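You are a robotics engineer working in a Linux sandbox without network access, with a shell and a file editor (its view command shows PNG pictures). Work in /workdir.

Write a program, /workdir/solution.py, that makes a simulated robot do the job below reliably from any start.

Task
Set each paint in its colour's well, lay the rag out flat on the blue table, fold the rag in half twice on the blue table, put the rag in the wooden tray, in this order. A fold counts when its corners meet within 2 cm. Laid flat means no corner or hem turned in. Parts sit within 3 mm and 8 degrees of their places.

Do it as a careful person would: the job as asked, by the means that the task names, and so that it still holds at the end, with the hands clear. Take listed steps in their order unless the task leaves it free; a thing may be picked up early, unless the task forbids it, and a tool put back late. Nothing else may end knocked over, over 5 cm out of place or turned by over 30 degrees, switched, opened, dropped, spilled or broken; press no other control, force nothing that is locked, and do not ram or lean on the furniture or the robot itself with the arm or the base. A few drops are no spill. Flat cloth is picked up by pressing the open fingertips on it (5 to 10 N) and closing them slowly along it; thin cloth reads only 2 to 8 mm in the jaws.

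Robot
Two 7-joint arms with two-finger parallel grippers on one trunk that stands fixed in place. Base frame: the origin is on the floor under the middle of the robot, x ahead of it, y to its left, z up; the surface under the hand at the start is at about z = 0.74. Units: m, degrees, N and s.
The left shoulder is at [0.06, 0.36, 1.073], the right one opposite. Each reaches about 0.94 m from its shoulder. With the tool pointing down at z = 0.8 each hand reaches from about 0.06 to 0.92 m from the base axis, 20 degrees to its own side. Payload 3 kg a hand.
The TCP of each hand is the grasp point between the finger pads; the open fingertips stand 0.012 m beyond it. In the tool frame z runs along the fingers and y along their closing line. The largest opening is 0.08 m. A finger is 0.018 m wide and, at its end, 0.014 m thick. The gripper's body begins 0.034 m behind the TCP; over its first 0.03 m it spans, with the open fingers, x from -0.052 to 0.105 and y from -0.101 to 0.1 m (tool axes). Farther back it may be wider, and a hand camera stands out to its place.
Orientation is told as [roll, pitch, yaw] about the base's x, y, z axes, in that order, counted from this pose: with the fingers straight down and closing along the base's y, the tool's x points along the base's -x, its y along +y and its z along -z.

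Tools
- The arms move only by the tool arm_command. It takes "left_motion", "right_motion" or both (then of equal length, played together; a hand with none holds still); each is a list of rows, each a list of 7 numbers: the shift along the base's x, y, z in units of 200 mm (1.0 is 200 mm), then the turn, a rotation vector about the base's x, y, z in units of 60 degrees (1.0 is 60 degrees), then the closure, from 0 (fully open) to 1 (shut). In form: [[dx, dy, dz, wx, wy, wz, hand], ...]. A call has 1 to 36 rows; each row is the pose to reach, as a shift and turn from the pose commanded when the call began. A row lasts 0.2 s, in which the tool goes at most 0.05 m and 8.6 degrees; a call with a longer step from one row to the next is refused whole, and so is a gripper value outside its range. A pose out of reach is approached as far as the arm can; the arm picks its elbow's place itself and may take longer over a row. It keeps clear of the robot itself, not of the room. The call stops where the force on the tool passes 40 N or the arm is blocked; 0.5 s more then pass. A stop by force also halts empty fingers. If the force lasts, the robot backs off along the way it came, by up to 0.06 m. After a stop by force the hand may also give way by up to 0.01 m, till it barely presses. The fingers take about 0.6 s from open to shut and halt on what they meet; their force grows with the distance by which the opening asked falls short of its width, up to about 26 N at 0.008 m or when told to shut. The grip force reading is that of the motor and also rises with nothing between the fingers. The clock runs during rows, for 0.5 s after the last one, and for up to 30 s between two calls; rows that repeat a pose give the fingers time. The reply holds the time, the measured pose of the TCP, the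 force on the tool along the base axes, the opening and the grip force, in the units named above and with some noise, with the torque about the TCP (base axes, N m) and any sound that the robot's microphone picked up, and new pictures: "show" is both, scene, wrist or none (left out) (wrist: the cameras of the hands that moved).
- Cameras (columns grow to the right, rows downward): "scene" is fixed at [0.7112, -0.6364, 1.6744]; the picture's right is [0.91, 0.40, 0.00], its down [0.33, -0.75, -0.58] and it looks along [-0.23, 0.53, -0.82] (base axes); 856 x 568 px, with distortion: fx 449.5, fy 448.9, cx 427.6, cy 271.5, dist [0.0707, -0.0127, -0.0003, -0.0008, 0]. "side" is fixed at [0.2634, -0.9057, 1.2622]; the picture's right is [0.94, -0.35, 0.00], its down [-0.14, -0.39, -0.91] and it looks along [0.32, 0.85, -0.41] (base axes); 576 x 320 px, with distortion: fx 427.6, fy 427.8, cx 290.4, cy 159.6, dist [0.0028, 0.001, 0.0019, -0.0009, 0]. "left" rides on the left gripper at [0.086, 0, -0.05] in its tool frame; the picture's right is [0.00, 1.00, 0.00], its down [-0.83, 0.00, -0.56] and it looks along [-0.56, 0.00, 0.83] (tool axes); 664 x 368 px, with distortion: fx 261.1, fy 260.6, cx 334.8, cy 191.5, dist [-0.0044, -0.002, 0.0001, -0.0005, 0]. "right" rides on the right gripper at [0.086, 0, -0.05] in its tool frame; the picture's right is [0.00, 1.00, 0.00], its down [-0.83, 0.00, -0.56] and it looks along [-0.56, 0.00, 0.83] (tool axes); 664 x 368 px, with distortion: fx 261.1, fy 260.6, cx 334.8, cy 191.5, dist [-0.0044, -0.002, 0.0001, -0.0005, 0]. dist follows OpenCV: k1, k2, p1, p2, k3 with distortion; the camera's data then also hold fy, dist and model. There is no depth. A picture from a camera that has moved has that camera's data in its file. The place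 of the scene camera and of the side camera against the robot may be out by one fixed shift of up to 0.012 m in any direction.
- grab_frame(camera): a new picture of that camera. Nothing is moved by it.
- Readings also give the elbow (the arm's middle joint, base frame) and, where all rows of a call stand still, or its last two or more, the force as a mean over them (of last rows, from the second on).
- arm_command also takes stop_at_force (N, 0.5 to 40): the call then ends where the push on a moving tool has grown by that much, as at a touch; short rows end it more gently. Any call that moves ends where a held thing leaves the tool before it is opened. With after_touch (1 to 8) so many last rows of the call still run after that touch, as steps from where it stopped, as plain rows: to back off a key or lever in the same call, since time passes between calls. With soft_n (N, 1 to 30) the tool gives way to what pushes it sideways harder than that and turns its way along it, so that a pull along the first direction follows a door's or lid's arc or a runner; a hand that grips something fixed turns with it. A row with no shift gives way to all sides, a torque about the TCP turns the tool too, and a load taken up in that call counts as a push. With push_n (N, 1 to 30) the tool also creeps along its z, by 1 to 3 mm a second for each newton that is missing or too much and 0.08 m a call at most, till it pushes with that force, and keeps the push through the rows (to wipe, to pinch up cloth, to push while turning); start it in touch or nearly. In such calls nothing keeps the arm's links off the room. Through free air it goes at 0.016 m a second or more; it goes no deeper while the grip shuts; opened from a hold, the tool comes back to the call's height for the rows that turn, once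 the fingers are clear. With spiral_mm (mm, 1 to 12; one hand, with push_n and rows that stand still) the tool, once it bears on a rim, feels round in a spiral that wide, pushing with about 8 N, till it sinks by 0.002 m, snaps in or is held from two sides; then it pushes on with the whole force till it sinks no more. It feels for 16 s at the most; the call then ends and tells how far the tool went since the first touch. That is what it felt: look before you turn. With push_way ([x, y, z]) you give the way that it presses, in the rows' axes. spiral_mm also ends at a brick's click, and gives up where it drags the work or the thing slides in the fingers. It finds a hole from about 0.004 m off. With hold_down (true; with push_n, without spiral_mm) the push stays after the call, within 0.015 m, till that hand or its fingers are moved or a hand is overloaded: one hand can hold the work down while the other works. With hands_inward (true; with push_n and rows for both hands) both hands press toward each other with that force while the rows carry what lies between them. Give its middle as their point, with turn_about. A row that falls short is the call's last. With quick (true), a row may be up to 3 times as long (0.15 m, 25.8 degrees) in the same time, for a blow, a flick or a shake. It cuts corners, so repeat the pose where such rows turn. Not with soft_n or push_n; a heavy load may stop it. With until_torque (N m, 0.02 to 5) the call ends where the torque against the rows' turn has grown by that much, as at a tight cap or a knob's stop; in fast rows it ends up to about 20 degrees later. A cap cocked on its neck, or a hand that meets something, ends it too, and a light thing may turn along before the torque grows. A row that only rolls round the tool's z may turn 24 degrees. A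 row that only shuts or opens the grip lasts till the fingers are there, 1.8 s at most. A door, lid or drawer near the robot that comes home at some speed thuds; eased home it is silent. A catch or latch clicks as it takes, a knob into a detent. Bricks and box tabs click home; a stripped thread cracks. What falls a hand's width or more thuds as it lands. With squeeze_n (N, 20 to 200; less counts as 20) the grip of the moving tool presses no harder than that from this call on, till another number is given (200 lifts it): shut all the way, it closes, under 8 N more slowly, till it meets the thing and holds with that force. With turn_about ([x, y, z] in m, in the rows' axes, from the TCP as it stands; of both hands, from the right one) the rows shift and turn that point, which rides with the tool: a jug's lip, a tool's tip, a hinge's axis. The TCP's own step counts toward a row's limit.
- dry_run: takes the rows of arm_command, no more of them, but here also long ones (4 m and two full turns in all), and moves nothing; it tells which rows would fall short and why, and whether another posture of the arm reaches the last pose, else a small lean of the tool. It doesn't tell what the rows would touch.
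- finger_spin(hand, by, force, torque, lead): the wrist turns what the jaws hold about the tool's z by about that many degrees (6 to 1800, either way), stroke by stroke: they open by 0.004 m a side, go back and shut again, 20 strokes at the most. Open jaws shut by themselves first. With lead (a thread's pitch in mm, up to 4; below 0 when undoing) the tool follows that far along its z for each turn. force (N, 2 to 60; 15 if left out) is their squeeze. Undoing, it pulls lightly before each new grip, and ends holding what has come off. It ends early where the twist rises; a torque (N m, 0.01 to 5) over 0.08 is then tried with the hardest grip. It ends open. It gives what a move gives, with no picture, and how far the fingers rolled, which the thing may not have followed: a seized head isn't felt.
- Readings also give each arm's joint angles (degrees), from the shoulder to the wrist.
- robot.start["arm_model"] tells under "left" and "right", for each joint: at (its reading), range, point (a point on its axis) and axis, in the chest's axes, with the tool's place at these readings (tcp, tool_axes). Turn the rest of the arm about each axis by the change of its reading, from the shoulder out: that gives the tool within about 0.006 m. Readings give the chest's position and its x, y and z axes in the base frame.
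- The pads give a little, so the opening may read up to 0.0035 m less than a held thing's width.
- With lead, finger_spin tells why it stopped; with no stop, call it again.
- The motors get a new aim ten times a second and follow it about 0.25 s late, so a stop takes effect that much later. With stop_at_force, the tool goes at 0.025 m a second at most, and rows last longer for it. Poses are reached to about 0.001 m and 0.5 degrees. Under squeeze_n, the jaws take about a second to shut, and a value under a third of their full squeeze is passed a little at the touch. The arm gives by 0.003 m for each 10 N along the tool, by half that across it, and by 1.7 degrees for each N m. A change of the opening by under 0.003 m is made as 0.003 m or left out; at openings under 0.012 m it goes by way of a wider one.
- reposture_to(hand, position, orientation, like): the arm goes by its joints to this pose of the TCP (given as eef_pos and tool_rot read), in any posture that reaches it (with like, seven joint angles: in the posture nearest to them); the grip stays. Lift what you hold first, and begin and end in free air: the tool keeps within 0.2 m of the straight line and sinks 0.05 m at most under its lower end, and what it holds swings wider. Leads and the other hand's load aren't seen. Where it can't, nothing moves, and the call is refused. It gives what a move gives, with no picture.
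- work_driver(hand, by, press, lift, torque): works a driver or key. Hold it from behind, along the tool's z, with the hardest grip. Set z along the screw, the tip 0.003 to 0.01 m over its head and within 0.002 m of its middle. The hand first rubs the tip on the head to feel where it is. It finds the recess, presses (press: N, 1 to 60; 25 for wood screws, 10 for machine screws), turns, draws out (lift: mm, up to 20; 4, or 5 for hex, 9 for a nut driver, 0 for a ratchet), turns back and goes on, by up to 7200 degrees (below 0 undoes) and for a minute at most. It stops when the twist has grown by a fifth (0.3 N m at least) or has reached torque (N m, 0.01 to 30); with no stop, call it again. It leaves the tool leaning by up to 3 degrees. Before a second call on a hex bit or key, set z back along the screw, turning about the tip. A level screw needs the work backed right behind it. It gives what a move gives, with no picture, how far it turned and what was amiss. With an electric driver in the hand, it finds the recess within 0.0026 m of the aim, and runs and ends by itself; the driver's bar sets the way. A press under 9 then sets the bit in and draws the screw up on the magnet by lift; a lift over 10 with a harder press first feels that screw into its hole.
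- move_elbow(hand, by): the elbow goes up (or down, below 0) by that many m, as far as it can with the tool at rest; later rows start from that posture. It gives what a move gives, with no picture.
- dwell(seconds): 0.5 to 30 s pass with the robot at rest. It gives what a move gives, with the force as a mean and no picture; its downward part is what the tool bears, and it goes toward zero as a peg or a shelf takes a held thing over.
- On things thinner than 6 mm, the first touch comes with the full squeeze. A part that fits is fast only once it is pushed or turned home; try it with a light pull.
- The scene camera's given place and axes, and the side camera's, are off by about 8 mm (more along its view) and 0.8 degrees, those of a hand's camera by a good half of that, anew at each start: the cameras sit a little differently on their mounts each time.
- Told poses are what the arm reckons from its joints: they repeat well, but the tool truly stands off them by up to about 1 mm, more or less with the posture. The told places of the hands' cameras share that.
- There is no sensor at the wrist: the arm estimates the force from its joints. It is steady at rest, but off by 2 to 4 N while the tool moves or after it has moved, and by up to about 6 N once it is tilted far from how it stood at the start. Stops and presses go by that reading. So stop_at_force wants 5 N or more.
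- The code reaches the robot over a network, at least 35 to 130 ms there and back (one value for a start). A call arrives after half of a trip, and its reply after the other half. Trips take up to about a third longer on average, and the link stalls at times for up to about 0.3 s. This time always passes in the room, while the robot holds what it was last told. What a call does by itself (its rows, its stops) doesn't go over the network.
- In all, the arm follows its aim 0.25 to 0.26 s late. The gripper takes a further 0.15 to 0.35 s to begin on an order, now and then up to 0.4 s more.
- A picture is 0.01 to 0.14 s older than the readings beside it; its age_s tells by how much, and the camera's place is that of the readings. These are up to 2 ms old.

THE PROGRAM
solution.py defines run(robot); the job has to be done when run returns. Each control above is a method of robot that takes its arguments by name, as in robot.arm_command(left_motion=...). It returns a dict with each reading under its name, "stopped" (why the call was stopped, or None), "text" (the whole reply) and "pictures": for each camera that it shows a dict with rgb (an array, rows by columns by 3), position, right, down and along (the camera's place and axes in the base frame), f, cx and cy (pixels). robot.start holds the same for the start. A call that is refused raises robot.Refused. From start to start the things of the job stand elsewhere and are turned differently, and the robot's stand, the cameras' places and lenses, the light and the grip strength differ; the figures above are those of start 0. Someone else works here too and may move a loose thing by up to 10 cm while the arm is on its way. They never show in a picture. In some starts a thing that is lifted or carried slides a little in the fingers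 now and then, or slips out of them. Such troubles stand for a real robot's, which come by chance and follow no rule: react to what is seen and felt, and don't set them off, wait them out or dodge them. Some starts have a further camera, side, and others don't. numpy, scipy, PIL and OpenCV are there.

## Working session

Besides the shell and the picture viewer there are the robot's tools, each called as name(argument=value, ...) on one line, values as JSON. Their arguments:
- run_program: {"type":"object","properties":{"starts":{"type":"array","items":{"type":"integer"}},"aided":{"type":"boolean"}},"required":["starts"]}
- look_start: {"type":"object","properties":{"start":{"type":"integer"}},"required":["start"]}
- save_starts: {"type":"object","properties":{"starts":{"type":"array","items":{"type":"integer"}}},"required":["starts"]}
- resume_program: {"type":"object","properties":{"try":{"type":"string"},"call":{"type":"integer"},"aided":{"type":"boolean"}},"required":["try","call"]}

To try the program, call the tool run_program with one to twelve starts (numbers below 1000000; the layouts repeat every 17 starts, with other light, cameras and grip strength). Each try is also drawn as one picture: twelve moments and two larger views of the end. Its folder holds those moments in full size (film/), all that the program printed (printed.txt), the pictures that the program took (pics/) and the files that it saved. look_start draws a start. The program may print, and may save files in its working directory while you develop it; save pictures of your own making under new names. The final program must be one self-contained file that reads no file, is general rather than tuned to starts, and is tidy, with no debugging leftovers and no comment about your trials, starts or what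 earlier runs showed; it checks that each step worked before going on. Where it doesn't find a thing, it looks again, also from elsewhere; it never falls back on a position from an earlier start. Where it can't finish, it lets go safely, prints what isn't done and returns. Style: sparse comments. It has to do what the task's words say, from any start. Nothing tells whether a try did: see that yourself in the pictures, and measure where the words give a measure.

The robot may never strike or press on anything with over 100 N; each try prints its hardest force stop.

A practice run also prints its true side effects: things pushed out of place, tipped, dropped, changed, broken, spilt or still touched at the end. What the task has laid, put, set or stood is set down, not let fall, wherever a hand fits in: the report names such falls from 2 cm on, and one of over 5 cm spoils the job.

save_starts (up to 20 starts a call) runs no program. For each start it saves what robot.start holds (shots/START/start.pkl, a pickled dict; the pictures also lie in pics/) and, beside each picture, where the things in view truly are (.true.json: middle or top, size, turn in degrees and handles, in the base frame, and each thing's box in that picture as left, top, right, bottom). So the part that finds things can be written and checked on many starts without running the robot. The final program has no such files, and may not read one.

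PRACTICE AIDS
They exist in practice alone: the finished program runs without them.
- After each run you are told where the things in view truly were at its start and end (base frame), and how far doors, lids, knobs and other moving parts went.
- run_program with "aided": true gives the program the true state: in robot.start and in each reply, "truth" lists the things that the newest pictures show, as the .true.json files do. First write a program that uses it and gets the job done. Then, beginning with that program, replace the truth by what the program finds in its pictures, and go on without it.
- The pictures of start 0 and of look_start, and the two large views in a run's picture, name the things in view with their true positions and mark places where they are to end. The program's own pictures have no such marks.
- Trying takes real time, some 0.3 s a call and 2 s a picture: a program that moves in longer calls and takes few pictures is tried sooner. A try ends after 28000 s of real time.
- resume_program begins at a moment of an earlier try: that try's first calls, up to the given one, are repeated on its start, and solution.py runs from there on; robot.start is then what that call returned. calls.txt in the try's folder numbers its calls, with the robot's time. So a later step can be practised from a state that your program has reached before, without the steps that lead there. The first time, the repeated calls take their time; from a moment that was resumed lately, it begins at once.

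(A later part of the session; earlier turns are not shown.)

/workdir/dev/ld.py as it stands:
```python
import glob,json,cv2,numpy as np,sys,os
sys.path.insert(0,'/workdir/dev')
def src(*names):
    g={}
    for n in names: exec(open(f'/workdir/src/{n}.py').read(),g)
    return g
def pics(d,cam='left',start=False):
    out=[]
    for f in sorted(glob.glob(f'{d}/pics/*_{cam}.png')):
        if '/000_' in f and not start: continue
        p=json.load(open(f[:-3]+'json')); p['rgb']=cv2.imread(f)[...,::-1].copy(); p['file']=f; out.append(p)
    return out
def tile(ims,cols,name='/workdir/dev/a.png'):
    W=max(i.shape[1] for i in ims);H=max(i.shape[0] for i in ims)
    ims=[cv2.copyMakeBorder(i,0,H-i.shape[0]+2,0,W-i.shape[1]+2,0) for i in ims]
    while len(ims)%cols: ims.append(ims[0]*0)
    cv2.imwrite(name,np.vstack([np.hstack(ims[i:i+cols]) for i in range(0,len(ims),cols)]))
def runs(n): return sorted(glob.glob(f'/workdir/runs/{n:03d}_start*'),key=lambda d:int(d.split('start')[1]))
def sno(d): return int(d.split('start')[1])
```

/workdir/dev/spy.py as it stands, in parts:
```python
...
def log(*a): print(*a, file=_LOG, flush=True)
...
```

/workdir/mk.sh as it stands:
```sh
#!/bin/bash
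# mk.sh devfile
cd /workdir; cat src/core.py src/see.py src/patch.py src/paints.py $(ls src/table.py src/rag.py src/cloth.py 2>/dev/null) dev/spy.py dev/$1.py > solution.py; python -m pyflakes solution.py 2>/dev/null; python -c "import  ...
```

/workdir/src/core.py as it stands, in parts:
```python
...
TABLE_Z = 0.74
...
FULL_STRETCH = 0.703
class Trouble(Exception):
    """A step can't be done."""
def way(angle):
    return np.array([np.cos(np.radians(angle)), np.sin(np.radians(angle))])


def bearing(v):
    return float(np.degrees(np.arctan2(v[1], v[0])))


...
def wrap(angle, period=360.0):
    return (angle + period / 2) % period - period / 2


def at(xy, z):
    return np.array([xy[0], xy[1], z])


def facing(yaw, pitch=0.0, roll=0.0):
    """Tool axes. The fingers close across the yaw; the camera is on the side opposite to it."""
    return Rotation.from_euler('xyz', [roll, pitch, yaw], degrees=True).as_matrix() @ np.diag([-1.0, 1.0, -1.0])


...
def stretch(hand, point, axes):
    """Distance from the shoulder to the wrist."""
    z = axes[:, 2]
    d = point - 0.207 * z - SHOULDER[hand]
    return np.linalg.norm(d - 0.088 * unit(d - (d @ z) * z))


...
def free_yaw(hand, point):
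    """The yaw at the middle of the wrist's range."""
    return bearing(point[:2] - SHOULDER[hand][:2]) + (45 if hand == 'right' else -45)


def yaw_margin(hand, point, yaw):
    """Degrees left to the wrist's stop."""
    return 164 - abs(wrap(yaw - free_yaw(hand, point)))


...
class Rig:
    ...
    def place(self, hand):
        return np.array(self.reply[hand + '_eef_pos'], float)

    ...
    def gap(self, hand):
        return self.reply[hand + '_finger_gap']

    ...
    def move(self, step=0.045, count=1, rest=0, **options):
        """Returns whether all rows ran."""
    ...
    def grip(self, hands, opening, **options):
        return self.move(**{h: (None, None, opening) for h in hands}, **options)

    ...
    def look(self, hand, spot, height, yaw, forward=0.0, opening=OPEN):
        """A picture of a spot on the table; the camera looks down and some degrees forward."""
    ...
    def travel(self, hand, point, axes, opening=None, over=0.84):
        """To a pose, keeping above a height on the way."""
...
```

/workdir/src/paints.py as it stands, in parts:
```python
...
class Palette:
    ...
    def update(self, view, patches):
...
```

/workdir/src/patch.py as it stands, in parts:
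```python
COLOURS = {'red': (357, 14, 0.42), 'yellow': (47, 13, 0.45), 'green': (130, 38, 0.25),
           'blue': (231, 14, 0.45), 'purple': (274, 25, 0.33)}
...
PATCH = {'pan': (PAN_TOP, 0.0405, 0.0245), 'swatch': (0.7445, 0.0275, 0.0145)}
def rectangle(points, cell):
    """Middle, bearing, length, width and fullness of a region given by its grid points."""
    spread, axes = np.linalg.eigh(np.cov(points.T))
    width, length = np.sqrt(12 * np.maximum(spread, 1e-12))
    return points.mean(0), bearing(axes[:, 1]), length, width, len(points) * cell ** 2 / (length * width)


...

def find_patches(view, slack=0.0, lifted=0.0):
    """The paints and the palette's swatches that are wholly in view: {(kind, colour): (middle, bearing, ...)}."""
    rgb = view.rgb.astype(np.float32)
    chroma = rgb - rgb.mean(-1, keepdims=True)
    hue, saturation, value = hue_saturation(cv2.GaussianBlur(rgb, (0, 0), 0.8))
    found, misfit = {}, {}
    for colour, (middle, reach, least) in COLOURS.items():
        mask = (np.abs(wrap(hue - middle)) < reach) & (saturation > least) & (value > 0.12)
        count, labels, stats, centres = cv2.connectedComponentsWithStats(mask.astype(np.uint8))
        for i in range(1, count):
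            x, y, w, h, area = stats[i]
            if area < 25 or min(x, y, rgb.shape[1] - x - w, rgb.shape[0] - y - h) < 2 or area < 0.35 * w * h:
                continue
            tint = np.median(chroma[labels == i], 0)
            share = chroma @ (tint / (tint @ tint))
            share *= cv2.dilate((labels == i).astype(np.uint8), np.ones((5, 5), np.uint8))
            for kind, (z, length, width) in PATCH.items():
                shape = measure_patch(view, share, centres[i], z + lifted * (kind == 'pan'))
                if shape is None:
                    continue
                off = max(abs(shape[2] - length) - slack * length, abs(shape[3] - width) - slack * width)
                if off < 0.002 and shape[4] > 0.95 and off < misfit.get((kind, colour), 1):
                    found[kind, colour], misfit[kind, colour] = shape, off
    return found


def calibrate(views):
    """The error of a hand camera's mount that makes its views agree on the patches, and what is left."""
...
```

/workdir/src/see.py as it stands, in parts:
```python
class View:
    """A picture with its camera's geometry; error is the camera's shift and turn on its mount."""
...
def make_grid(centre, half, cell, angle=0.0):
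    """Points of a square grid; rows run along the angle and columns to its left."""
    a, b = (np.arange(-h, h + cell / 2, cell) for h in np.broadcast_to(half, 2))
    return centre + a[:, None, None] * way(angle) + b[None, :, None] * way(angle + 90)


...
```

```bash
cd /workdir && python - <<'EOF'
s=open('src/patch.py').read()
s=s.replace('''            share *= cv2.dilate(''','''            share /= np.maximum(cv2.dilate(cv2.medianBlur(share, 3), np.ones((7, 7), np.uint8)), 0.4)
            share *= cv2.dilate(''')
s=s.replace("def find_patches(view, slack=0.0, lifted=0.0):","def find_patches(view, slack=0.0):").replace("z + lifted * (kind == 'pan'))","z)")
open('src/patch.py','w').write(s)
EOF
cat > dev/t4.py <<'EOF'
from ld import *
g=src('core','see','patch'); globals().update(g)
np.set_printoptions(precision=4,suppress=True,linewidth=200)
import re
for d in runs(33):
    P=pics(d); e,r=calibrate([View(p) for p in P[:4]])
    V=[View(p,e) for p in P]; F=[find_patches(v) for v in V]
    ref={k:v for f in F[1:4] for k,v in f.items()}
    E={'pan':[],'swatch':[]}
    for f in F[4:]:
        for k,v in f.items():
            if k in ref and np.linalg.norm(v[0]-ref[k][0])<0.004: E[k[0]].append((1000*np.linalg.norm(v[0]-ref[k][0]),abs(wrap(v[1]-ref[k][1],180)),1000*v[2],1000*v[3]))
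    print(sno(d),round(r*1000,2),[len(f) for f in F],{k:(np.round(np.median(v,0),1).tolist(),np.round(np.max(v,0)[:2],1).tolist()) for k,v in E.items()})
EOF
python dev/t4.py
```

```text
0 0.26 [10, 9, 5, 9, 2, 2, 2, 3, 2, 3, 1, 1, 2, 2, 2, 5, 3, 0, 3, 10] {'pan': ([1.4, 0.2, 40.5, 24.8], [2.2, 9.5]), 'swatch': ([0.9, 0.1, 27.7, 14.8], [1.5, 4.6])}
1 0.26 [10, 10, 8, 10, 5, 4, 3, 6, 4, 2, 5, 3, 2, 4, 2, 2, 3, 1, 4, 10] {'pan': ([0.7, 0.5, 40.5, 24.6], [1.8, 1.5]), 'swatch': ([0.8, 0.2, 27.7, 14.8], [1.8, 1.0])}
2 0.28 [8, 9, 5, 9, 2, 2, 2, 3, 3, 3, 1, 0, 2, 2, 1, 5, 1, 0, 4, 10] {'pan': ([1.2, 0.3, 41.0, 25.0], [2.3, 2.1]), 'swatch': ([0.6, 0.3, 27.9, 14.9], [1.8, 0.7])}
3 0.52 [9, 9, 5, 9, 2, 1, 2, 3, 1, 3, 1, 0, 4, 2, 1, 3, 1, 0, 3, 9, 7, 0, 1, 7, 0, 1, 9, 7, 6, 6, 6, 10, 5, 10, 5, 10, 9, 7, 6, 10, 6, 10, 5, 10, 5, 10, 9, 7, 6, 10, 5, 10, 5, 10, 5, 10, 9, 7] {'pan': ([0.5, 0.4, 41.1, 25.1], [1.4, 0.7]), 'swatch': ([1.2, 0.3, 27.7, 14.6], [3.5, 3.0])}
4 0.32 [7, 10, 4, 9, 2, 2, 2, 3, 3, 3, 3, 1, 2, 3, 2, 5, 3, 0, 4, 0, 10] {'pan': ([0.7, 0.2, 40.7, 24.7], [2.3, 5.8]), 'swatch': ([0.7, 0.3, 27.4, 14.4], [1.0, 0.6])}
5 0.25 [7, 9, 6, 9, 2, 2, 2, 6, 3, 3, 2, 1, 2, 5, 2, 5, 5, 1, 4, 10] {'pan': ([0.8, 0.3, 40.2, 24.4], [1.9, 2.0]), 'swatch': ([0.8, 0.3, 27.0, 14.3], [2.9, 6.4])}
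6 0.48 [2, 10, 5, 9, 2, 2, 2, 3, 3, 3, 2, 1, 2, 2, 1, 2, 1, 1, 4, 9, 9, 0, 0, 0, 9, 6, 6, 4, 4, 10] {'pan': ([0.9, 1.0, 40.1, 24.7], [2.2, 3.3]), 'swatch': ([1.5, 0.6, 27.1, 14.2], [3.0, 4.8])}
7 0.23 [5, 10, 6, 10, 2, 2, 0, 2, 3, 8, 5, 2, 2, 1, 2, 8, 3, 2, 6, 1, 4, 10] {'pan': ([0.8, 0.6, 40.2, 24.3], [1.3, 9.9]), 'swatch': ([0.7, 0.3, 27.2, 14.3], [2.2, 9.8])}
8 0.23 [9, 10, 10, 10, 5, 3, 5, 6, 5, 3, 4, 3, 2, 6, 4, 2, 4, 3, 4, 10] {'pan': ([1.1, 0.2, 40.8, 24.7], [1.8, 6.8]), 'swatch': ([1.1, 0.2, 27.7, 14.7], [1.9, 8.5])}
9 0.13 [9, 9, 10, 9, 4, 3, 3, 8, 4, 2, 4, 1, 2, 6, 3, 2, 5, 2, 4, 10] {'pan': ([0.2, 0.2, 40.6, 24.6], [0.7, 1.3]), 'swatch': ([0.5, 0.3, 27.6, 14.8], [1.1, 6.1])}
11 0.17 [9, 10, 6, 10, 2, 2, 3, 4, 3, 2, 6, 3, 2, 5, 2, 2, 1, 1, 4, 10] {'pan': ([1.5, 0.5, 41.1, 25.1], [2.7, 3.9]), 'swatch': ([1.1, 0.2, 27.7, 14.7], [3.9, 11.7])}
12 0.18 [7, 10, 10, 10, 4, 3, 4, 6, 4, 3, 4, 3, 2, 6, 3, 2, 2, 1, 4, 10] {'pan': ([0.5, 0.5, 40.6, 24.7], [1.2, 1.0]), 'swatch': ([0.8, 0.1, 27.6, 14.7], [1.5, 1.4])}
```

```bash
cd /workdir && cat > src/paints.py <<'EOF'


WELL_OFFSET = 0.0386
PAN_LENGTH = 0.044
PAN_GRIP_Z = 0.7642
PAN_CARRY_Z = 0.787
SEARCH_SPOTS = np.array([[0.57, 0.45], [0.70, 0.60], [0.45, 0.35], [0.70, 0.20], [0.45, 0.70], [0.57, 0.0]])


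def easy_yaw(hand, spot, angle):
    """Of the two yaws along a line, the one that leaves the wrist more room."""
    return free_yaw(hand, spot) + wrap(angle - free_yaw(hand, spot), 180)


class Palette:
    """The row of swatches; the wells lie to the left of its bearing."""

    def __init__(self, view, patches):
        spots = np.array([patches['swatch', c][0] for c in COLOURS])
        self.middle, self.angle = rectangle(spots, 1)[:2]
        white = [view.plan(make_grid(self.middle + side * 0.04 * way(self.angle + 90), (0.1, 0.024), 0.002, self.angle),
                           TABLE_Z)[0].min(-1).mean() for side in (1, -1)]
        self.angle += 180 * (white[1] > white[0])
        self.along = dict(zip(COLOURS, (spots - self.middle) @ way(self.angle)))

    def swatch(self, colour):
        return self.middle + self.along[colour] * way(self.angle)

    def well(self, colour):
        return self.swatch(colour) + WELL_OFFSET * way(self.angle + 90)

    def update(self, patches):
        """Keeps a known place unless most swatches are in view or it has clearly moved."""
        seen = [c for c in COLOURS if ('swatch', c) in patches]
        if not seen:
            return False
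        spots = np.array([patches['swatch', c][0] for c in seen])
        if len(seen) < 4 and min(np.linalg.norm(s - self.swatch(c)) for s, c in zip(spots, seen)) < 0.003:
            return True
        along = np.array([self.along[c] for c in seen])
        if len(seen) > 1:
            self.angle = bearing((along - along.mean()) @ spots)
        else:
            self.angle += wrap(patches['swatch', seen[0]][1] - self.angle, 180)
        self.middle = spots.mean(0) - along.mean() * way(self.angle)
        return True


class Painter:
    """Sets the paints in their wells with the left hand."""

    def __init__(self, rig):
        self.rig = rig
        self.palette = None
        self.pans = {}

    def note(self, view):
        patches = find_patches(view, 0.05)
        self.pans.update({c: patches['pan', c] for c in COLOURS if ('pan', c) in patches})
        if self.palette:
            self.palette.update(patches)
        return patches

    def calibrate(self):
        rig = self.rig
        for spot in SEARCH_SPOTS:
            view = rig.look('left', spot, 0.45, 0, 8)
            patches = find_patches(view, 0.15)
            if len(patches) < 2:
                continue
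            middle = np.mean([p[0] for p in patches.values()], 0)
            views = [view, rig.look('left', middle, 0.28, 60)]
            patches.update(find_patches(views[-1], 0.15))
            groups = [[p[0] for k, p in patches.items() if k[0] == kind] for kind in PATCH]
            if not all(groups):
                continue
            pans, swatches = (np.mean(g, 0) for g in groups)
            views += [rig.look('left', *where) for where in (
                (swatches, 0.17, 0), (pans, 0.13, 0, 34), ((pans + swatches) / 2, 0.26, -90))]
            error, left = calibrate(views)
            log('calib', error, left)
            if left > 0.0012:
                continue
            rig.camera_error['left'] = error
            for view in (View(v.picture, error) for v in views[1:]):
                patches = self.note(view)
                if all(('swatch', c) in patches for c in COLOURS):
                    self.palette = Palette(view, patches)
            if self.palette:
                return
        raise Trouble("the paints and the palette weren't found")

    def search(self, key, spot):
        """Looks for a patch, first round where it was last seen."""
        views = [(spot, 0.28, 0, 10), (self.palette.middle, 0.28, -90), (spot, 0.3, -70)]
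        for where in views + [(s, 0.4, 0) for s in SEARCH_SPOTS]:
            if key in self.note(self.rig.look('left', *where)):
                return
        raise Trouble(f"the {key[1]} {key[0]} wasn't found")

    def find_well(self, colour):
        for _ in range(4):
            spot = self.palette.middle
            patches = self.note(self.rig.look('left', spot, 0.18, easy_yaw('left', spot, self.palette.angle + 90)))
            if sum(kind == 'swatch' for kind, _ in patches) < 3:
                self.search(('swatch', colour), spot)
            elif np.linalg.norm(self.palette.middle - spot) < 0.02:
                return

    def plan(self, colour):
        """Yaws at the paint and at its well, and the least pitch with which the hand gets to both."""
        (spot, angle), well = self.pans[colour][:2], self.palette.well(colour)
        options = []
        for take, put in itertools.product((angle + 90, angle - 90), (self.palette.angle, self.palette.angle + 180)):
            ends = ((spot, take), (well, put))
            margin = min(yaw_margin('left', p, yaw) for p, yaw in ends)
            for pitch in range(-14, 30, 2):
                if all(stretch('left', at(p, PAN_GRIP_Z - 0.004), facing(yaw, pitch)) < FULL_STRETCH for p, yaw in ends):
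                    options.append((20 * abs(pitch) + 0.2 * abs(wrap(take - put)) - min(margin, 90) + 900 * (margin < 8),
                                    take, put, pitch))
        if not options:
            raise Trouble(f'the {colour} paint or its well is out of reach')
        return min(options)[1:]

    def take(self, colour):
        """Returns the yaw and pitch for the well once the paint is in the hand."""
        rig, key = self.rig, ('pan', colour)
        for _ in range(5):
            aim = self.pans[colour][0]
            if key not in self.note(rig.look('left', aim, 0.17, self.plan(colour)[0], opening=0.062)):
                self.search(key, aim)
                continue
            spot, (take, put, pitch) = self.pans[colour][0], self.plan(colour)
            if np.linalg.norm(spot - aim) > 0.03:
                continue
            rig.travel('left', at(spot, 0.79), facing(take, pitch), over=0.79)
            again = find_patches(rig.view('left'), 0.15).get(key)
            log('pan', colour, self.pans[colour], again, take, put, pitch)
            if again and np.linalg.norm(again[0] - spot) < 0.005:
                break
        else:
            return None
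        if rig.move(left=(at(spot, PAN_GRIP_Z + abs(pitch) * 0.00015), facing(take, pitch), None), stop_at_force=8):
            rig.grip(['left'], 0.047)
            rig.grip(['left'], 0.03, rest=2, squeeze_n=26)
            if abs(rig.gap('left') - PAN_LENGTH) < 0.004:
                return put, pitch
        self.let_go()
        return None

    def let_go(self):
        self.rig.grip(['left'], 0.056, rest=1)
        self.rig.move(left=(at(self.rig.place('left'), 0.8), None, None))

    def put(self, colour, yaw, pitch):
        """Carries the paint low, so that it has no way to fall, and presses it home."""
        rig, palette = self.rig, self.palette
        source, source_axes = rig.place('left'), rig.axes('left')
        rig.move(left=(at(source, PAN_CARRY_Z), None, None), step=0.015)
        for _ in range(4):
            aim = palette.well(colour)
            yaw += wrap(palette.angle - yaw, 180)
            axes = facing(yaw, pitch)
            if rig.gap('left') > 0.036:
                rig.move(left=(at(aim, PAN_CARRY_Z), axes, None), step=0.03, rest=1)
            if rig.gap('left') < 0.036:
                self.pans[colour] = ((source[:2] + rig.place('left')[:2]) / 2, yaw + 90)
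                return self.let_go()
            patches = find_patches(rig.view('left'))
            swatches = [np.linalg.norm(p[0] - palette.swatch(c)) for (kind, c), p in patches.items() if kind == 'swatch']
            log('over', np.round(swatches, 4))
            if swatches and min(swatches) < 0.003:
                break
            if not palette.update(patches):
                rig.move(left=(at(source, PAN_CARRY_Z), source_axes, None), step=0.03)
                rig.move(left=(source, None, None), stop_at_force=6)
                return self.let_go()
        rig.move(left=(at(aim, source[2] - 0.001), axes, None), stop_at_force=6)
        log('touch', rig.place('left')[2] - source[2], rig.place('left')[:2] - aim)
        if rig.place('left')[2] > source[2] + 0.0025 and rig.gap('left') > 0.036:
            rig.grip(['left'], None, rest=2, push_n=7, spiral_mm=3, push_way=[0, 0, -1])
            log('seat', rig.place('left')[2] - source[2], rig.place('left')[:2] - aim)
        self.let_go()

    def unset(self):
        """The colours that don't sit level in their wells, as two views from either end tell."""
        palette, wrong = self.palette, set(COLOURS)
        self.find_well('red')
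        for height, turn in ((0.18, 90), (0.22, 90), (0.24, 0)):
            middle = palette.middle + 0.025 * way(palette.angle + 90)
            yaw = easy_yaw('left', middle, palette.angle + turn)
            seen = [self.note(self.rig.look('left', middle + side * 0.4 * height * way(yaw + 90), height, yaw))
                    for side in (1, -1)]
            for c in [c for c in wrong if all(('pan', c) in s for s in seen)]:
                (a, angle), (b, _) = (s['pan', c][:2] for s in seen)
                rise = (b - a) @ way(yaw + 90) / 0.8
                log('check', c, np.round(((a + b) / 2 - palette.well(c)) * 1000, 1), round(rise * 1000, 1), round(wrap(angle - palette.angle - 90, 180), 1))
                if (np.linalg.norm((a + b) / 2 - palette.well(c)) < 0.002 and rise < 0.0015
                        and abs(wrap(angle - palette.angle - 90, 180)) < 4):
                    wrong.remove(c)
            if not wrong:
                break
        return [c for c in COLOURS if c in wrong]

    def set_all(self):
        self.calibrate()
        todo = list(COLOURS)
        for _ in range(6):
            for colour in todo:
                self.find_well(colour)
                if colour not in self.pans:
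                    self.search(('pan', colour), self.palette.middle)
                hold = self.take(colour)
                if hold:
                    self.put(colour, *hold)
            todo = self.unset()
            if not todo:
                return
        raise Trouble('not in their wells: ' + ', '.join(todo))
EOF
./mk.sh p1
```

```text
(no output)
```

run_program(starts=[0,2,3,6,8,10,13,14,15,16], aided=true)

```text
start 0: the program ran to its end; ended at 172 s after 95 calls; force stops 0; side effects: none; picture: runs/034_start0/film.png
truly, at the start (base frame, m): enamel palette middle [0.623, 0.586, 0.745], turned 150.0 degrees; paint pan middle [0.438, 0.526, 0.751], turned -86.0 degrees; paint pan middle [0.444, 0.433, 0.751], turned -81.0 degrees; paint pan middle [0.431, 0.619, 0.751], turned -91.0 degrees; paint pan middle [0.434, 0.572, 0.751], turned -81.0 degrees; paint pan middle [0.441, 0.48, 0.751], turned -91.0 degrees; rag middle [0.567, 0.194, 0.751], its own corners [[0.426, 0.294, 0.741], [0.43, 0.12, 0.744], [0.711, 0.072, 0.741], [0.704, 0.285, 0.741]], 58% lying open; blue table top [0.695, 0.19, 0.74], turned 90.0 degrees; cloth tray top [0.554, -0.078, 0.745], turned -62.0 degrees; wooden tray middle [0.554, -0.078, 0.755], turned -62.0 degrees; grey paint tray middle [0.438, 0.526, 0.745], turned -86.0 degrees
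truly, at the end (base frame, m): enamel palette middle [0.624, 0.588, 0.745], turned 150.0 degrees; paint pan middle [0.694, 0.537, 0.752], turned -30.0 degrees; paint pan middle [0.657, 0.558, 0.752], turned -30.0 degrees; paint pan middle [0.619, 0.58, 0.752], turned -30.0 degrees; paint pan middle [0.582, 0.601, 0.752], turned -29.0 degrees; paint pan middle [0.545, 0.622, 0.752], turned -30.0 degrees; rag middle [0.567, 0.194, 0.751], its own corners [[0.426, 0.294, 0.741], [0.43, 0.12, 0.744], [0.711, 0.072, 0.741], [0.704, 0.285, 0.741]], 58% lying open; blue table top [0.695, 0.19, 0.74], turned 90.0 degrees; cloth tray top [0.554, -0.078, 0.745], turned -62.0 degrees; grey paint tray middle [0.438, 0.526, 0.745], turned -86.0 degrees

start 2: the program ran to its end; ended at 140 s after 94 calls; force stops 0; side effects: none; picture: runs/034_start2/film.png
truly, at the start (base frame, m): enamel palette middle [0.778, 0.439, 0.745], turned 165.0 degrees; paint pan middle [0.573, 0.366, 0.751], turned -85.0 degrees; paint pan middle [0.582, 0.273, 0.751], turned -80.0 degrees; paint pan middle [0.564, 0.458, 0.751], turned -90.0 degrees; paint pan middle [0.569, 0.412, 0.751], turned -80.0 degrees; paint pan middle [0.577, 0.32, 0.751], turned -90.0 degrees; rag middle [0.717, 0.095, 0.752], its own corners [[0.575, 0.195, 0.741], [0.58, 0.019, 0.744], [0.859, -0.027, 0.741], [0.854, 0.186, 0.741]], 57% lying open; blue table top [0.845, 0.09, 0.74], turned 90.0 degrees; cloth tray top [0.777, -0.135, 0.745], turned -116.0 degrees; grey paint tray middle [0.573, 0.366, 0.745], turned -85.0 degrees; wooden tray middle [0.777, -0.135, 0.755], turned -116.0 degrees
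truly, at the end (base frame, m): enamel palette middle [0.775, 0.439, 0.745], turned 165.0 degrees; paint pan middle [0.855, 0.408, 0.752], turned -15.0 degrees; paint pan middle [0.814, 0.419, 0.752], turned -15.0 degrees; paint pan middle [0.772, 0.43, 0.752], turned -14.0 degrees; paint pan middle [0.731, 0.44, 0.752], turned -15.0 degrees; paint pan middle [0.689, 0.452, 0.752], turned -15.0 degrees; rag middle [0.717, 0.095, 0.752], its own corners [[0.575, 0.195, 0.741], [0.58, 0.019, 0.744], [0.859, -0.027, 0.741], [0.854, 0.186, 0.741]], 57% lying open; blue table top [0.845, 0.09, 0.74], turned 90.0 degrees; cloth tray top [0.777, -0.135, 0.745], turned -116.0 degrees; grey paint tray middle [0.573, 0.366, 0.745], turned -85.0 degrees

start 3: the program ran to its end; ended at 1105 s after 646 calls; force stops 0; side effects: none; picture: runs/034_start3/film.png
truly, at the start (base frame, m): enamel palette middle [0.725, 0.496, 0.745], turned 147.0 degrees; paint pan middle [0.518, 0.484, 0.751], turned -90.0 degrees; paint pan middle [0.518, 0.391, 0.751], turned -85.0 degrees; paint pan middle [0.518, 0.577, 0.751], turned -95.0 degrees; paint pan middle [0.518, 0.53, 0.751], turned -85.0 degrees; paint pan middle [0.518, 0.438, 0.751], turned -95.0 degrees; rag middle [0.667, 0.194, 0.75], its own corners [[0.526, 0.294, 0.741], [0.529, 0.12, 0.744], [0.814, 0.073, 0.741], [0.804, 0.285, 0.741]], 59% lying open; blue table top [0.795, 0.19, 0.74], turned 90.0 degrees; cloth tray top [0.716, -0.063, 0.745], turned -87.0 degrees; wooden tray middle [0.716, -0.063, 0.755], turned -87.0 degrees; grey paint tray middle [0.518, 0.484, 0.745], turned -90.0 degrees
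truly, at the end (base frame, m): enamel palette middle [0.726, 0.501, 0.745], turned 144.0 degrees; paint pan middle [0.79, 0.443, 0.752], turned -36.0 degrees; paint pan middle [0.755, 0.468, 0.752], turned -36.0 degrees; paint pan middle [0.721, 0.494, 0.752], turned -36.0 degrees; paint pan middle [0.685, 0.519, 0.752], turned -36.0 degrees; paint pan middle [0.651, 0.544, 0.752], turned -36.0 degrees; rag middle [0.667, 0.194, 0.75], its own corners [[0.526, 0.294, 0.741], [0.529, 0.12, 0.744], [0.814, 0.073, 0.741], [0.804, 0.285, 0.741]], 59% lying open; blue table top [0.795, 0.19, 0.74], turned 90.0 degrees; cloth tray top [0.716, -0.063, 0.745], turned -87.0 degrees; grey paint tray middle [0.518, 0.484, 0.745], turned -90.0 degrees
trouble not in their wells: red, yellow, green, blue, purple

start 6: the program ran to its end; ended at 172 s after 99 calls; force stops 0; side effects: none; picture: runs/034_start6/film.png
truly, at the start (base frame, m): enamel palette middle [0.499, 0.372, 0.745], turned 59.0 degrees; paint pan middle [0.314, 0.455, 0.751], turned -86.0 degrees; paint pan middle [0.321, 0.362, 0.751], turned -81.0 degrees; paint pan middle [0.307, 0.547, 0.751], turned -91.0 degrees; paint pan middle [0.31, 0.501, 0.751], turned -81.0 degrees; paint pan middle [0.317, 0.408, 0.751], turned -91.0 degrees; rag middle [0.467, 0.144, 0.75], its own corners [[0.326, 0.244, 0.741], [0.329, 0.07, 0.744], [0.614, 0.023, 0.741], [0.604, 0.235, 0.741]], 59% lying open; blue table top [0.595, 0.14, 0.74], turned 90.0 degrees; cloth tray top [0.512, -0.154, 0.745], turned -74.0 degrees; wooden tray middle [0.512, -0.154, 0.755], turned -74.0 degrees; grey paint tray middle [0.314, 0.455, 0.745], turned -86.0 degrees
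truly, at the end (base frame, m): enamel palette middle [0.502, 0.376, 0.745], turned 59.0 degrees; paint pan middle [0.449, 0.308, 0.752], turned -121.0 degrees; paint pan middle [0.471, 0.345, 0.752], turned -121.0 degrees; paint pan middle [0.493, 0.382, 0.752], turned -121.0 degrees; paint pan middle [0.515, 0.418, 0.752], turned -122.0 degrees; paint pan middle [0.538, 0.455, 0.752], turned -121.0 degrees; rag middle [0.467, 0.144, 0.75], its own corners [[0.326, 0.244, 0.741], [0.329, 0.07, 0.744], [0.614, 0.023, 0.741], [0.604, 0.235, 0.741]], 59% lying open; blue table top [0.595, 0.14, 0.74], turned 90.0 degrees; cloth tray top [0.512, -0.154, 0.745], turned -74.0 degrees; grey paint tray middle [0.314, 0.455, 0.745], turned -86.0 degrees; wooden tray middle [0.512, -0.154, 0.755], turned -74.0 degrees

start 8: the program ran to its end; ended at 182 s after 123 calls; force stops 0; side effects: none; picture: runs/034_start8/film.png
truly, at the start (base frame, m): enamel palette middle [0.585, 0.395, 0.745], turned -96.0 degrees; paint pan middle [0.461, 0.417, 0.751], turned -96.0 degrees; paint pan middle [0.45, 0.324, 0.751], turned -91.0 degrees; paint pan middle [0.471, 0.509, 0.751], turned -101.0 degrees; paint pan middle [0.466, 0.463, 0.751], turned -91.0 degrees; paint pan middle [0.456, 0.37, 0.751], turned -101.0 degrees; rag middle [0.567, 0.145, 0.752], its own corners [[0.426, 0.244, 0.741], [0.43, 0.07, 0.744], [0.705, 0.035, 0.769], [0.703, 0.236, 0.741]], 55% lying open; blue table top [0.695, 0.14, 0.74], turned 90.0 degrees; cloth tray top [0.582, -0.078, 0.745], turned -81.0 degrees; wooden tray middle [0.582, -0.078, 0.755], turned -81.0 degrees; grey paint tray middle [0.461, 0.417, 0.745], turned -96.0 degrees
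truly, at the end (base frame, m): enamel palette middle [0.583, 0.397, 0.745], turned -97.0 degrees; paint pan middle [0.604, 0.481, 0.752], turned -97.0 degrees; paint pan middle [0.599, 0.438, 0.752], turned -97.0 degrees; paint pan middle [0.593, 0.397, 0.752], turned -98.0 degrees; paint pan middle [0.588, 0.354, 0.752], turned -97.0 degrees; paint pan middle [0.582, 0.311, 0.752], turned -97.0 degrees; rag middle [0.567, 0.145, 0.752], its own corners [[0.426, 0.244, 0.741], [0.43, 0.07, 0.744], [0.705, 0.035, 0.769], [0.703, 0.236, 0.741]], 55% lying open; blue table top [0.695, 0.14, 0.74], turned 90.0 degrees; cloth tray top [0.582, -0.078, 0.745], turned -81.0 degrees; grey paint tray middle [0.461, 0.417, 0.745], turned -96.0 degrees; wooden tray middle [0.582, -0.078, 0.755], turned -81.0 degrees; green parts tray middle [0.675, 0.36, 0.395], turned -90.0 degrees

start 10: the program ran to its end; ended at 165 s after 95 calls; force stops 0; side effects: none; picture: runs/034_start10/film.png
truly, at the start (base frame, m): enamel palette middle [0.577, 0.557, 0.745], turned 84.0 degrees; paint pan middle [0.419, 0.531, 0.751], turned -83.0 degrees; paint pan middle [0.43, 0.439, 0.751], turned -78.0 degrees; paint pan middle [0.408, 0.623, 0.751], turned -88.0 degrees; paint pan middle [0.414, 0.577, 0.751], turned -78.0 degrees; paint pan middle [0.425, 0.485, 0.751], turned -88.0 degrees; rag middle [0.567, 0.244, 0.75], its own corners [[0.426, 0.344, 0.741], [0.429, 0.17, 0.744], [0.714, 0.123, 0.741], [0.704, 0.335, 0.741]], 59% lying open; blue table top [0.695, 0.24, 0.74], turned 90.0 degrees; cloth tray top [0.636, -0.047, 0.745], turned -86.0 degrees; wooden tray middle [0.636, -0.047, 0.755], turned -86.0 degrees; grey paint tray middle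 [0.419, 0.531, 0.745], turned -83.0 degrees
truly, at the end (base frame, m): enamel palette middle [0.576, 0.56, 0.745], turned 84.0 degrees; paint pan middle [0.558, 0.476, 0.752], turned -96.0 degrees; paint pan middle [0.562, 0.519, 0.752], turned -96.0 degrees; paint pan middle [0.566, 0.562, 0.752], turned -96.0 degrees; paint pan middle [0.57, 0.604, 0.752], turned -96.0 degrees; paint pan middle [0.576, 0.647, 0.752], turned -96.0 degrees; rag middle [0.567, 0.244, 0.75], its own corners [[0.426, 0.344, 0.741], [0.429, 0.17, 0.744], [0.714, 0.123, 0.741], [0.704, 0.335, 0.741]], 59% lying open; blue table top [0.695, 0.24, 0.74], turned 90.0 degrees; cloth tray top [0.636, -0.047, 0.745], turned -86.0 degrees; grey paint tray middle [0.419, 0.531, 0.745], turned -83.0 degrees

start 13: the program ran to its end; ended at 131 s after 93 calls; force stops 0; side effects: none; picture: runs/034_start13/film.png
truly, at the start (base frame, m): enamel palette middle [0.621, 0.31, 0.745], turned 88.0 degrees; paint pan middle [0.469, 0.42, 0.751], turned -76.0 degrees; paint pan middle [0.491, 0.33, 0.751], turned -71.0 degrees; paint pan middle [0.448, 0.511, 0.751], turned -81.0 degrees; paint pan middle [0.458, 0.466, 0.751], turned -71.0 degrees; paint pan middle [0.48, 0.375, 0.751], turned -81.0 degrees; rag middle [0.567, 0.094, 0.75], its own corners [[0.426, 0.194, 0.741], [0.429, 0.02, 0.744], [0.714, -0.027, 0.741], [0.704, 0.185, 0.741]], 59% lying open; blue table top [0.695, 0.09, 0.74], turned 90.0 degrees; cloth tray top [0.642, -0.185, 0.745], turned -96.0 degrees; wooden tray middle [0.642, -0.185, 0.755], turned -96.0 degrees; grey paint tray middle [0.469, 0.42, 0.745], turned -76.0 degrees
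truly, at the end (base frame, m): enamel palette middle [0.621, 0.309, 0.745], turned 88.0 degrees; paint pan middle [0.608, 0.224, 0.752], turned -92.0 degrees; paint pan middle [0.609, 0.267, 0.752], turned -91.0 degrees; paint pan middle [0.611, 0.31, 0.752], turned -91.0 degrees; paint pan middle [0.612, 0.352, 0.752], turned -91.0 degrees; paint pan middle [0.613, 0.395, 0.752], turned -92.0 degrees; rag middle [0.567, 0.094, 0.75], its own corners [[0.426, 0.194, 0.741], [0.429, 0.02, 0.744], [0.714, -0.027, 0.741], [0.704, 0.185, 0.741]], 59% lying open; blue table top [0.695, 0.09, 0.74], turned 90.0 degrees; cloth tray top [0.642, -0.185, 0.745], turned -96.0 degrees; grey paint tray middle [0.469, 0.42, 0.745], turned -76.0 degrees; wooden tray middle [0.642, -0.185, 0.755], turned -96.0 degrees

start 14: the program ran to its end; ended at 169 s after 95 calls; force stops 0; side effects: none; picture: runs/034_start14/film.png
truly, at the start (base frame, m): enamel palette middle [0.63, 0.506, 0.745], turned 105.0 degrees; paint pan middle [0.443, 0.534, 0.751], turned -98.0 degrees; paint pan middle [0.429, 0.442, 0.751], turned -93.0 degrees; paint pan middle [0.456, 0.626, 0.751], turned -103.0 degrees; paint pan middle [0.449, 0.58, 0.751], turned -93.0 degrees; paint pan middle [0.436, 0.488, 0.751], turned -103.0 degrees; rag middle [0.567, 0.245, 0.752], its own corners [[0.426, 0.344, 0.741], [0.43, 0.169, 0.744], [0.705, 0.124, 0.741], [0.703, 0.336, 0.741]], 57% lying open; blue table top [0.695, 0.24, 0.74], turned 90.0 degrees; cloth tray top [0.544, 0.02, 0.745], turned -88.0 degrees; wooden tray middle [0.544, 0.02, 0.755], turned -88.0 degrees; grey paint tray middle [0.443, 0.534, 0.745], turned -98.0 degrees
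truly, at the end (base frame, m): enamel palette middle [0.624, 0.505, 0.745], turned 102.0 degrees; paint pan middle [0.634, 0.419, 0.752], turned -78.0 degrees; paint pan middle [0.624, 0.461, 0.752], turned -78.0 degrees; paint pan middle [0.614, 0.503, 0.752], turned -78.0 degrees; paint pan middle [0.606, 0.544, 0.752], turned -78.0 degrees; paint pan middle [0.597, 0.587, 0.752], turned -78.0 degrees; rag middle [0.567, 0.245, 0.752], its own corners [[0.426, 0.344, 0.741], [0.43, 0.169, 0.744], [0.705, 0.124, 0.741], [0.703, 0.336, 0.741]], 57% lying open; blue table top [0.695, 0.24, 0.74], turned 90.0 degrees; cloth tray top [0.544, 0.02, 0.745], turned -88.0 degrees; grey paint tray middle [0.443, 0.534, 0.745], turned -98.0 degrees; green parts tray middle [0.675, 0.46, 0.395], turned -90.0 degrees

start 15: the program ran to its end; ended at 130 s after 94 calls; force stops 0; side effects: none; picture: runs/034_start15/film.png
truly, at the start (base frame, m): enamel palette middle [0.669, 0.414, 0.745], turned 155.0 degrees; paint pan middle [0.461, 0.435, 0.751], turned -89.0 degrees; paint pan middle [0.462, 0.342, 0.751], turned -84.0 degrees; paint pan middle [0.459, 0.527, 0.751], turned -94.0 degrees; paint pan middle [0.46, 0.481, 0.751], turned -84.0 degrees; paint pan middle [0.461, 0.388, 0.751], turned -94.0 degrees; rag middle [0.617, 0.145, 0.752], its own corners [[0.476, 0.244, 0.741], [0.479, 0.07, 0.744], [0.754, 0.023, 0.741], [0.753, 0.237, 0.741]], 57% lying open; blue table top [0.745, 0.14, 0.74], turned 90.0 degrees; cloth tray top [0.635, -0.104, 0.745], turned -63.0 degrees; wooden tray middle [0.635, -0.104, 0.755], turned -63.0 degrees; grey paint tray middle [0.461, 0.435, 0.745], turned -89.0 degrees
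truly, at the end (base frame, m): enamel palette middle [0.665, 0.415, 0.745], turned 155.0 degrees; paint pan middle [0.739, 0.37, 0.752], turned -25.0 degrees; paint pan middle [0.7, 0.388, 0.752], turned -25.0 degrees; paint pan middle [0.661, 0.405, 0.752], turned -25.0 degrees; paint pan middle [0.622, 0.424, 0.752], turned -25.0 degrees; paint pan middle [0.583, 0.442, 0.752], turned -25.0 degrees; rag middle [0.617, 0.145, 0.752], its own corners [[0.476, 0.244, 0.741], [0.479, 0.07, 0.744], [0.754, 0.023, 0.741], [0.753, 0.237, 0.741]], 57% lying open; blue table top [0.745, 0.14, 0.74], turned 90.0 degrees; cloth tray top [0.635, -0.104, 0.745], turned -63.0 degrees; grey paint tray middle [0.461, 0.435, 0.745], turned -89.0 degrees

start 16: the program ran to its end; ended at 196 s after 104 calls; force stops 0; side effects: none; picture: runs/034_start16/film.png
truly, at the start (base frame, m): enamel palette middle [0.633, 0.579, 0.745], turned -103.0 degrees; paint pan middle [0.483, 0.574, 0.751], turned -86.0 degrees; paint pan middle [0.49, 0.481, 0.751], turned -81.0 degrees; paint pan middle [0.476, 0.666, 0.751], turned -91.0 degrees; paint pan middle [0.479, 0.62, 0.751], turned -81.0 degrees; paint pan middle [0.486, 0.527, 0.751], turned -91.0 degrees; rag middle [0.616, 0.246, 0.754], its own corners [[0.476, 0.337, 0.741], [0.481, 0.172, 0.746], [0.752, 0.115, 0.741], [0.751, 0.337, 0.741]], 57% lying open; blue table top [0.745, 0.24, 0.74], turned 90.0 degrees; cloth tray top [0.59, 0.034, 0.745], turned -67.0 degrees; wooden tray middle [0.59, 0.034, 0.755], turned -67.0 degrees; grey paint tray middle [0.483, 0.574, 0.745], turned -86.0 degrees
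truly, at the end (base frame, m): enamel palette middle [0.63, 0.591, 0.745], turned -103.0 degrees; paint pan middle [0.659, 0.672, 0.752], turned -103.0 degrees; paint pan middle [0.65, 0.631, 0.752], turned -103.0 degrees; paint pan middle [0.64, 0.589, 0.752], turned -103.0 degrees; paint pan middle [0.631, 0.547, 0.752], turned -103.0 degrees; paint pan middle [0.621, 0.505, 0.752], turned -103.0 degrees; rag middle [0.616, 0.246, 0.754], its own corners [[0.476, 0.337, 0.741], [0.481, 0.172, 0.746], [0.752, 0.115, 0.741], [0.751, 0.337, 0.741]], 57% lying open; blue table top [0.745, 0.24, 0.74], turned 90.0 degrees; cloth tray top [0.59, 0.034, 0.745], turned -67.0 degrees; grey paint tray middle [0.483, 0.574, 0.745], turned -86.0 degrees
```

```bash
cd /workdir; for s in 3 16 8 14; do echo "== $s"; grep -E "^(calib|touch|seat|check|over)|TEXT" runs/034_start$s/log.txt | sed -E 's/([0-9]\.[0-9]{4})[0-9]+/\1/g' | cut -c1-170| head -27; done; grep -h "^check" runs/034_start*/log.txt | awk '{print $(NF-1)}' | sort -n | awk '{a[NR]=$1} END{print a[1],a[int(NR/4)],a[int(NR/2)],a[int(3*NR/4)],a[NR]}'
```

```text
== 3
calib [-0.0001 -0.0027  0.0176  0.0065  0.0045 -0.0023] 0.0007
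over [0.0007 0.0008]
touch 0.0050 [ 0.0003 -0.0001]
    TEXT the left tool went since the first touch: [-0.0021, 0.0077, -0.0042]
seat 0.0010 [-0.0016  0.0075]
over [0.0014 0.0012]
touch 0.0058 [0.0006 0.0014]
    TEXT the left tool went since the first touch: [-0.0026, -0.0024, -0.0049]
seat 0.0008 [-0.0019 -0.0011]
over [0.001]
touch 0.0053 [-0.0002  0.0003]
    TEXT the left tool went since the first touch: [-0.0023, 0.0009, -0.0042]
seat 0.0008 [-0.0023  0.0012]
over [0.0011 0.0013]
touch 0.0050 [ 0.     -0.0003]
    TEXT the left tool went since the first touch: [-0.0014, 0.0005, -0.004]
seat 0.0008 [-0.0011  0.0003]
over [0.0007 0.0006]
touch 0.0026 [-0.0003 -0.0002]
    TEXT the left tool went since the first touch: [0.0006, -0.004, -0.0001]
seat 0.0024 [ 0.0005 -0.0042]
over [0.0001 0.0002]
touch 0.0002 [0.0004 0.0001]
over [0.001]
touch 0.0046 [ 0.0001 -0.0008]
    TEXT the left tool went since the first touch: [-0.0013, 0.0006, -0.0045]
seat -0.0001 [-0.0009  0.    ]
== 16
calib [-0.0031 -0.001   0.0098  0.0003 -0.0076 -0.0067] 0.0004
over [0.0006 0.0007]
touch 0.0011 [ 0.0003 -0.0001]
over [0.0012]
touch 0.0009 [-0.0005 -0.    ]
over [0.0005 0.0007]
touch 0.0043 [ 0.0003 -0.0007]
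    TEXT the left tool went since the first touch: [-0.0028, 0.0032, 0.0]
seat 0.0010 [-0.0021  0.0025]
over [0.0005 0.0005]
touch 0.0040 [0.0003 0.0009]
    TEXT the left tool went since the first touch: [-0.001, 0.0053, -0.0002]
seat 0.0004 [-0.001   0.0059]
over [0.0007 0.0007]
touch 0.0050 [ 0.0004 -0.    ]
    TEXT the left tool went since the first touch: [0.0006, 0.0042, -0.0001]
seat 0.0008 [0.0016 0.0041]
check purple [0.3 0.7] 0.2 -0.2
check yellow [0.7 1. ] 0.6 0.0
check red [0.6 0.7] 0.3 -0.2
check blue [0.5 0.4] 0.0 -0.4
check green [ 0.7 -0.4] 0.1 -0.3
== 8
calib [ 0.0006 -0.0002 -0.0043  0.0023 -0.0024  0.0014] 0.0003
over [0.0007 0.0005 0.0011]
touch 0.0010 [-0.0001 -0.    ]
over [0.0007 0.0016]
touch 0.0008 [0.0004 0.0001]
over [0.0005 0.0005]
touch 0.0040 [-0.0007  0.0001]
    TEXT the left tool went since the first touch: [-0.0031, 0.0027, -0.0003]
seat 0.0038 [-0.0034  0.0027]
over [0.0003 0.0003]
touch 0.0010 [0.0004 0.0003]
over [0.0005 0.0005]
touch 0.0014 [ 0.     -0.0006]
check red [ 0.1 -0.3] 0.7 0.0
check green [-0.3 -0. ] 1.5 -0.0
check yellow [ 0.2 -0.1] 0.6 -0.0
check blue [0.1 0.1] 1.2 -0.2
check purple [-0.1  0.2] 1.0 -0.6
check green [ 0.1 -0.4] 2.3 0.9
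over [0.0007 0.0009]
touch -0.0002 [-0.0002 -0.0002]
check red [ 0.7 -0.3] 1.0 -0.5
check green [-0.4  0. ] 0.6 -0.2
check yellow [0.9 0.1] 1.3 -0.4
check blue [0.4 0. ] 0.8 -0.2
check purple [0.5 0.2] 0.7 -0.6
== 14
calib [-0.0022 -0.0011  0.0007 -0.001   0.0103 -0.0007] 0.0002
over [0.0001 0.0002]
touch 0.0010 [-0.0002  0.0002]
over [0.0007 0.0005]
touch 0.0042 [-0.0001 -0.    ]
    TEXT the left tool went since the first touch: [-0.0036, -0.0003, 0.0]
seat 0.0010 [-0.0032 -0.0002]
over [0.0003]
touch 0.0008 [0.0001 0.0003]
over [0.0002 0.0002]
touch 0.0009 [-0.0005 -0.    ]
over [0.0003 0.0003]
touch 0.0048 [-0.0001  0.0007]
    TEXT the left tool went since the first touch: [-0.004, -0.0011, 0.0]
seat 0.0010 [-0.0041 -0.0004]
check red [0.3 0.4] 0.6 -0.1
check green [0.3 0.4] 0.7 -0.2
check purple [-0.5  0.2] 0.6 -0.6
check yellow [0.4 0.3] 0.4 -0.3
check blue [ 0.5 -0. ] 0.8 0.2
-1.2 0.1 0.6 0.8 2.3
```

```bash
cd /workdir && grep -c . runs/034_start3/log.txt; grep -n -E "^(check|pan )|STOP|TEXT left" runs/034_start3/log.txt | cut -c1-90 | sed -n '1,40p' | grep -v "force on the tool"; cat > dev/t5.py <<'EOF'
from ld import *
g=src('core','see','patch'); globals().update(g)
P=pics('runs/034_start3'); e,r=calibrate([View(p) for p in P[:5]])
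for p in P[23:34]: print(p['file'][-12:],sorted(find_patches(View(p,e),0.05)))
tile([p['rgb'][...,::-1] for p in P[25:31]],3)
EOF
python dev/t5.py
```

```text
1193
28:pan red (array([0.5187, 0.3909]), -175.2562154093513, np.float64(0.04008642581330692), 
62:pan yellow (array([0.5187, 0.484 ]), -179.55020293281942, np.float64(0.0401571907637623
96:pan green (array([0.5187, 0.4376]), 175.25362761246697, np.float64(0.04029785024797375)
130:pan blue (array([0.5187, 0.5303]), -174.97587376168173, np.float64(0.04030217487337873
164:pan purple (array([0.5186, 0.5767]), 174.8375603120588, np.float64(0.04015317394045985
219:pan red (array([0.7537, 0.4695]), 57.24157607097534, np.float64(0.040626390033733216),
297:pan green (array([0.6452, 0.5393]), 57.329548466706555, np.float64(0.04055525800717399
331:pan blue (array([0.6812, 0.5162]), 57.201215183693385, np.float64(0.04063794656907854)
361:pan purple (array([0.7169, 0.4925]), 57.00811826418842, np.float64(0.04067832292645357
416:pan red (array([0.756 , 0.4683]), 55.70996862086629, np.float64(0.04070444189625639), 
498:pan green (array([0.6485, 0.5414]), 55.08425411336706, np.float64(0.040662400302609945
532:pan blue (array([0.684 , 0.5172]), 54.83732241590565, np.float64(0.04073825297634151),
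562:pan purple (array([0.719 , 0.4923]), 54.248038904504874, np.float64(0.0406852561237669
617:pan red (array([0.7582, 0.4663]), 54.409138039651744, np.float64(0.04065405148832567),
695:pan green (array([0.653 , 0.5422]), 54.23851111004379, np.float64(0.0406531376988077),
729:pan blue (array([0.6883, 0.5157]), 54.4269693232889, np.float64(0.04061863045460212), 
758:pan purple (array([0.7232, 0.4906]), 53.93611269637739, np.float64(0.04087010014911451
808:pan red (array([0.7579, 0.4655]), 54.467974766441976, np.float64(0.04067507191513541),
890:pan green (array([0.6529, 0.5447]), 54.14517528170137, np.float64(0.04051881981895251)
924:pan blue (array([0.6872, 0.5211]), 53.56157936386789, np.float64(0.040795182804917195)
954:pan purple (array([0.7222, 0.4962]), 53.68384556947034, np.float64(0.04064033672381639
100_left.png [('pan', 'purple')]
107_left.png [('pan', 'blue'), ('swatch', 'blue'), ('swatch', 'purple')]
114_left.png [('swatch', 'blue'), ('swatch', 'green'), ('swatch', 'purple'), ('swatch', 'red'), ('swatch', 'yellow')]
116_left.png [('pan', 'blue'), ('pan', 'green'), ('pan', 'purple'), ('pan', 'red'), ('pan', 'yellow'), ('swatch', 'blue'), ('swatch', 'green'), ('swatch', 'purple'), ('swatch', 'red'), ('swatch', 'yellow')]
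118_left.png [('swatch', 'red'), ('swatch', 'yellow')]
121_left.png [('pan', 'blue'), ('pan', 'green'), ('pan', 'purple'), ('pan', 'red'), ('pan', 'yellow'), ('swatch', 'blue'), ('swatch', 'green'), ('swatch', 'purple'), ('swatch', 'red'), ('swatch', 'yellow')]
123_left.png [('swatch', 'yellow')]
125_left.png []
127_left.png [('pan', 'blue'), ('pan', 'green'), ('pan', 'purple'), ('pan', 'red'), ('pan', 'yellow'), ('swatch', 'blue'), ('swatch', 'green'), ('swatch', 'purple'), ('swatch', 'red'), ('swatch', 'yellow')]
129_left.png [('swatch', 'blue'), ('swatch', 'green'), ('swatch', 'purple'), ('swatch', 'red'), ('swatch', 'yellow')]
132_left.png [('pan', 'red'), ('pan', 'yellow'), ('swatch', 'red'), ('swatch', 'yellow')]
```

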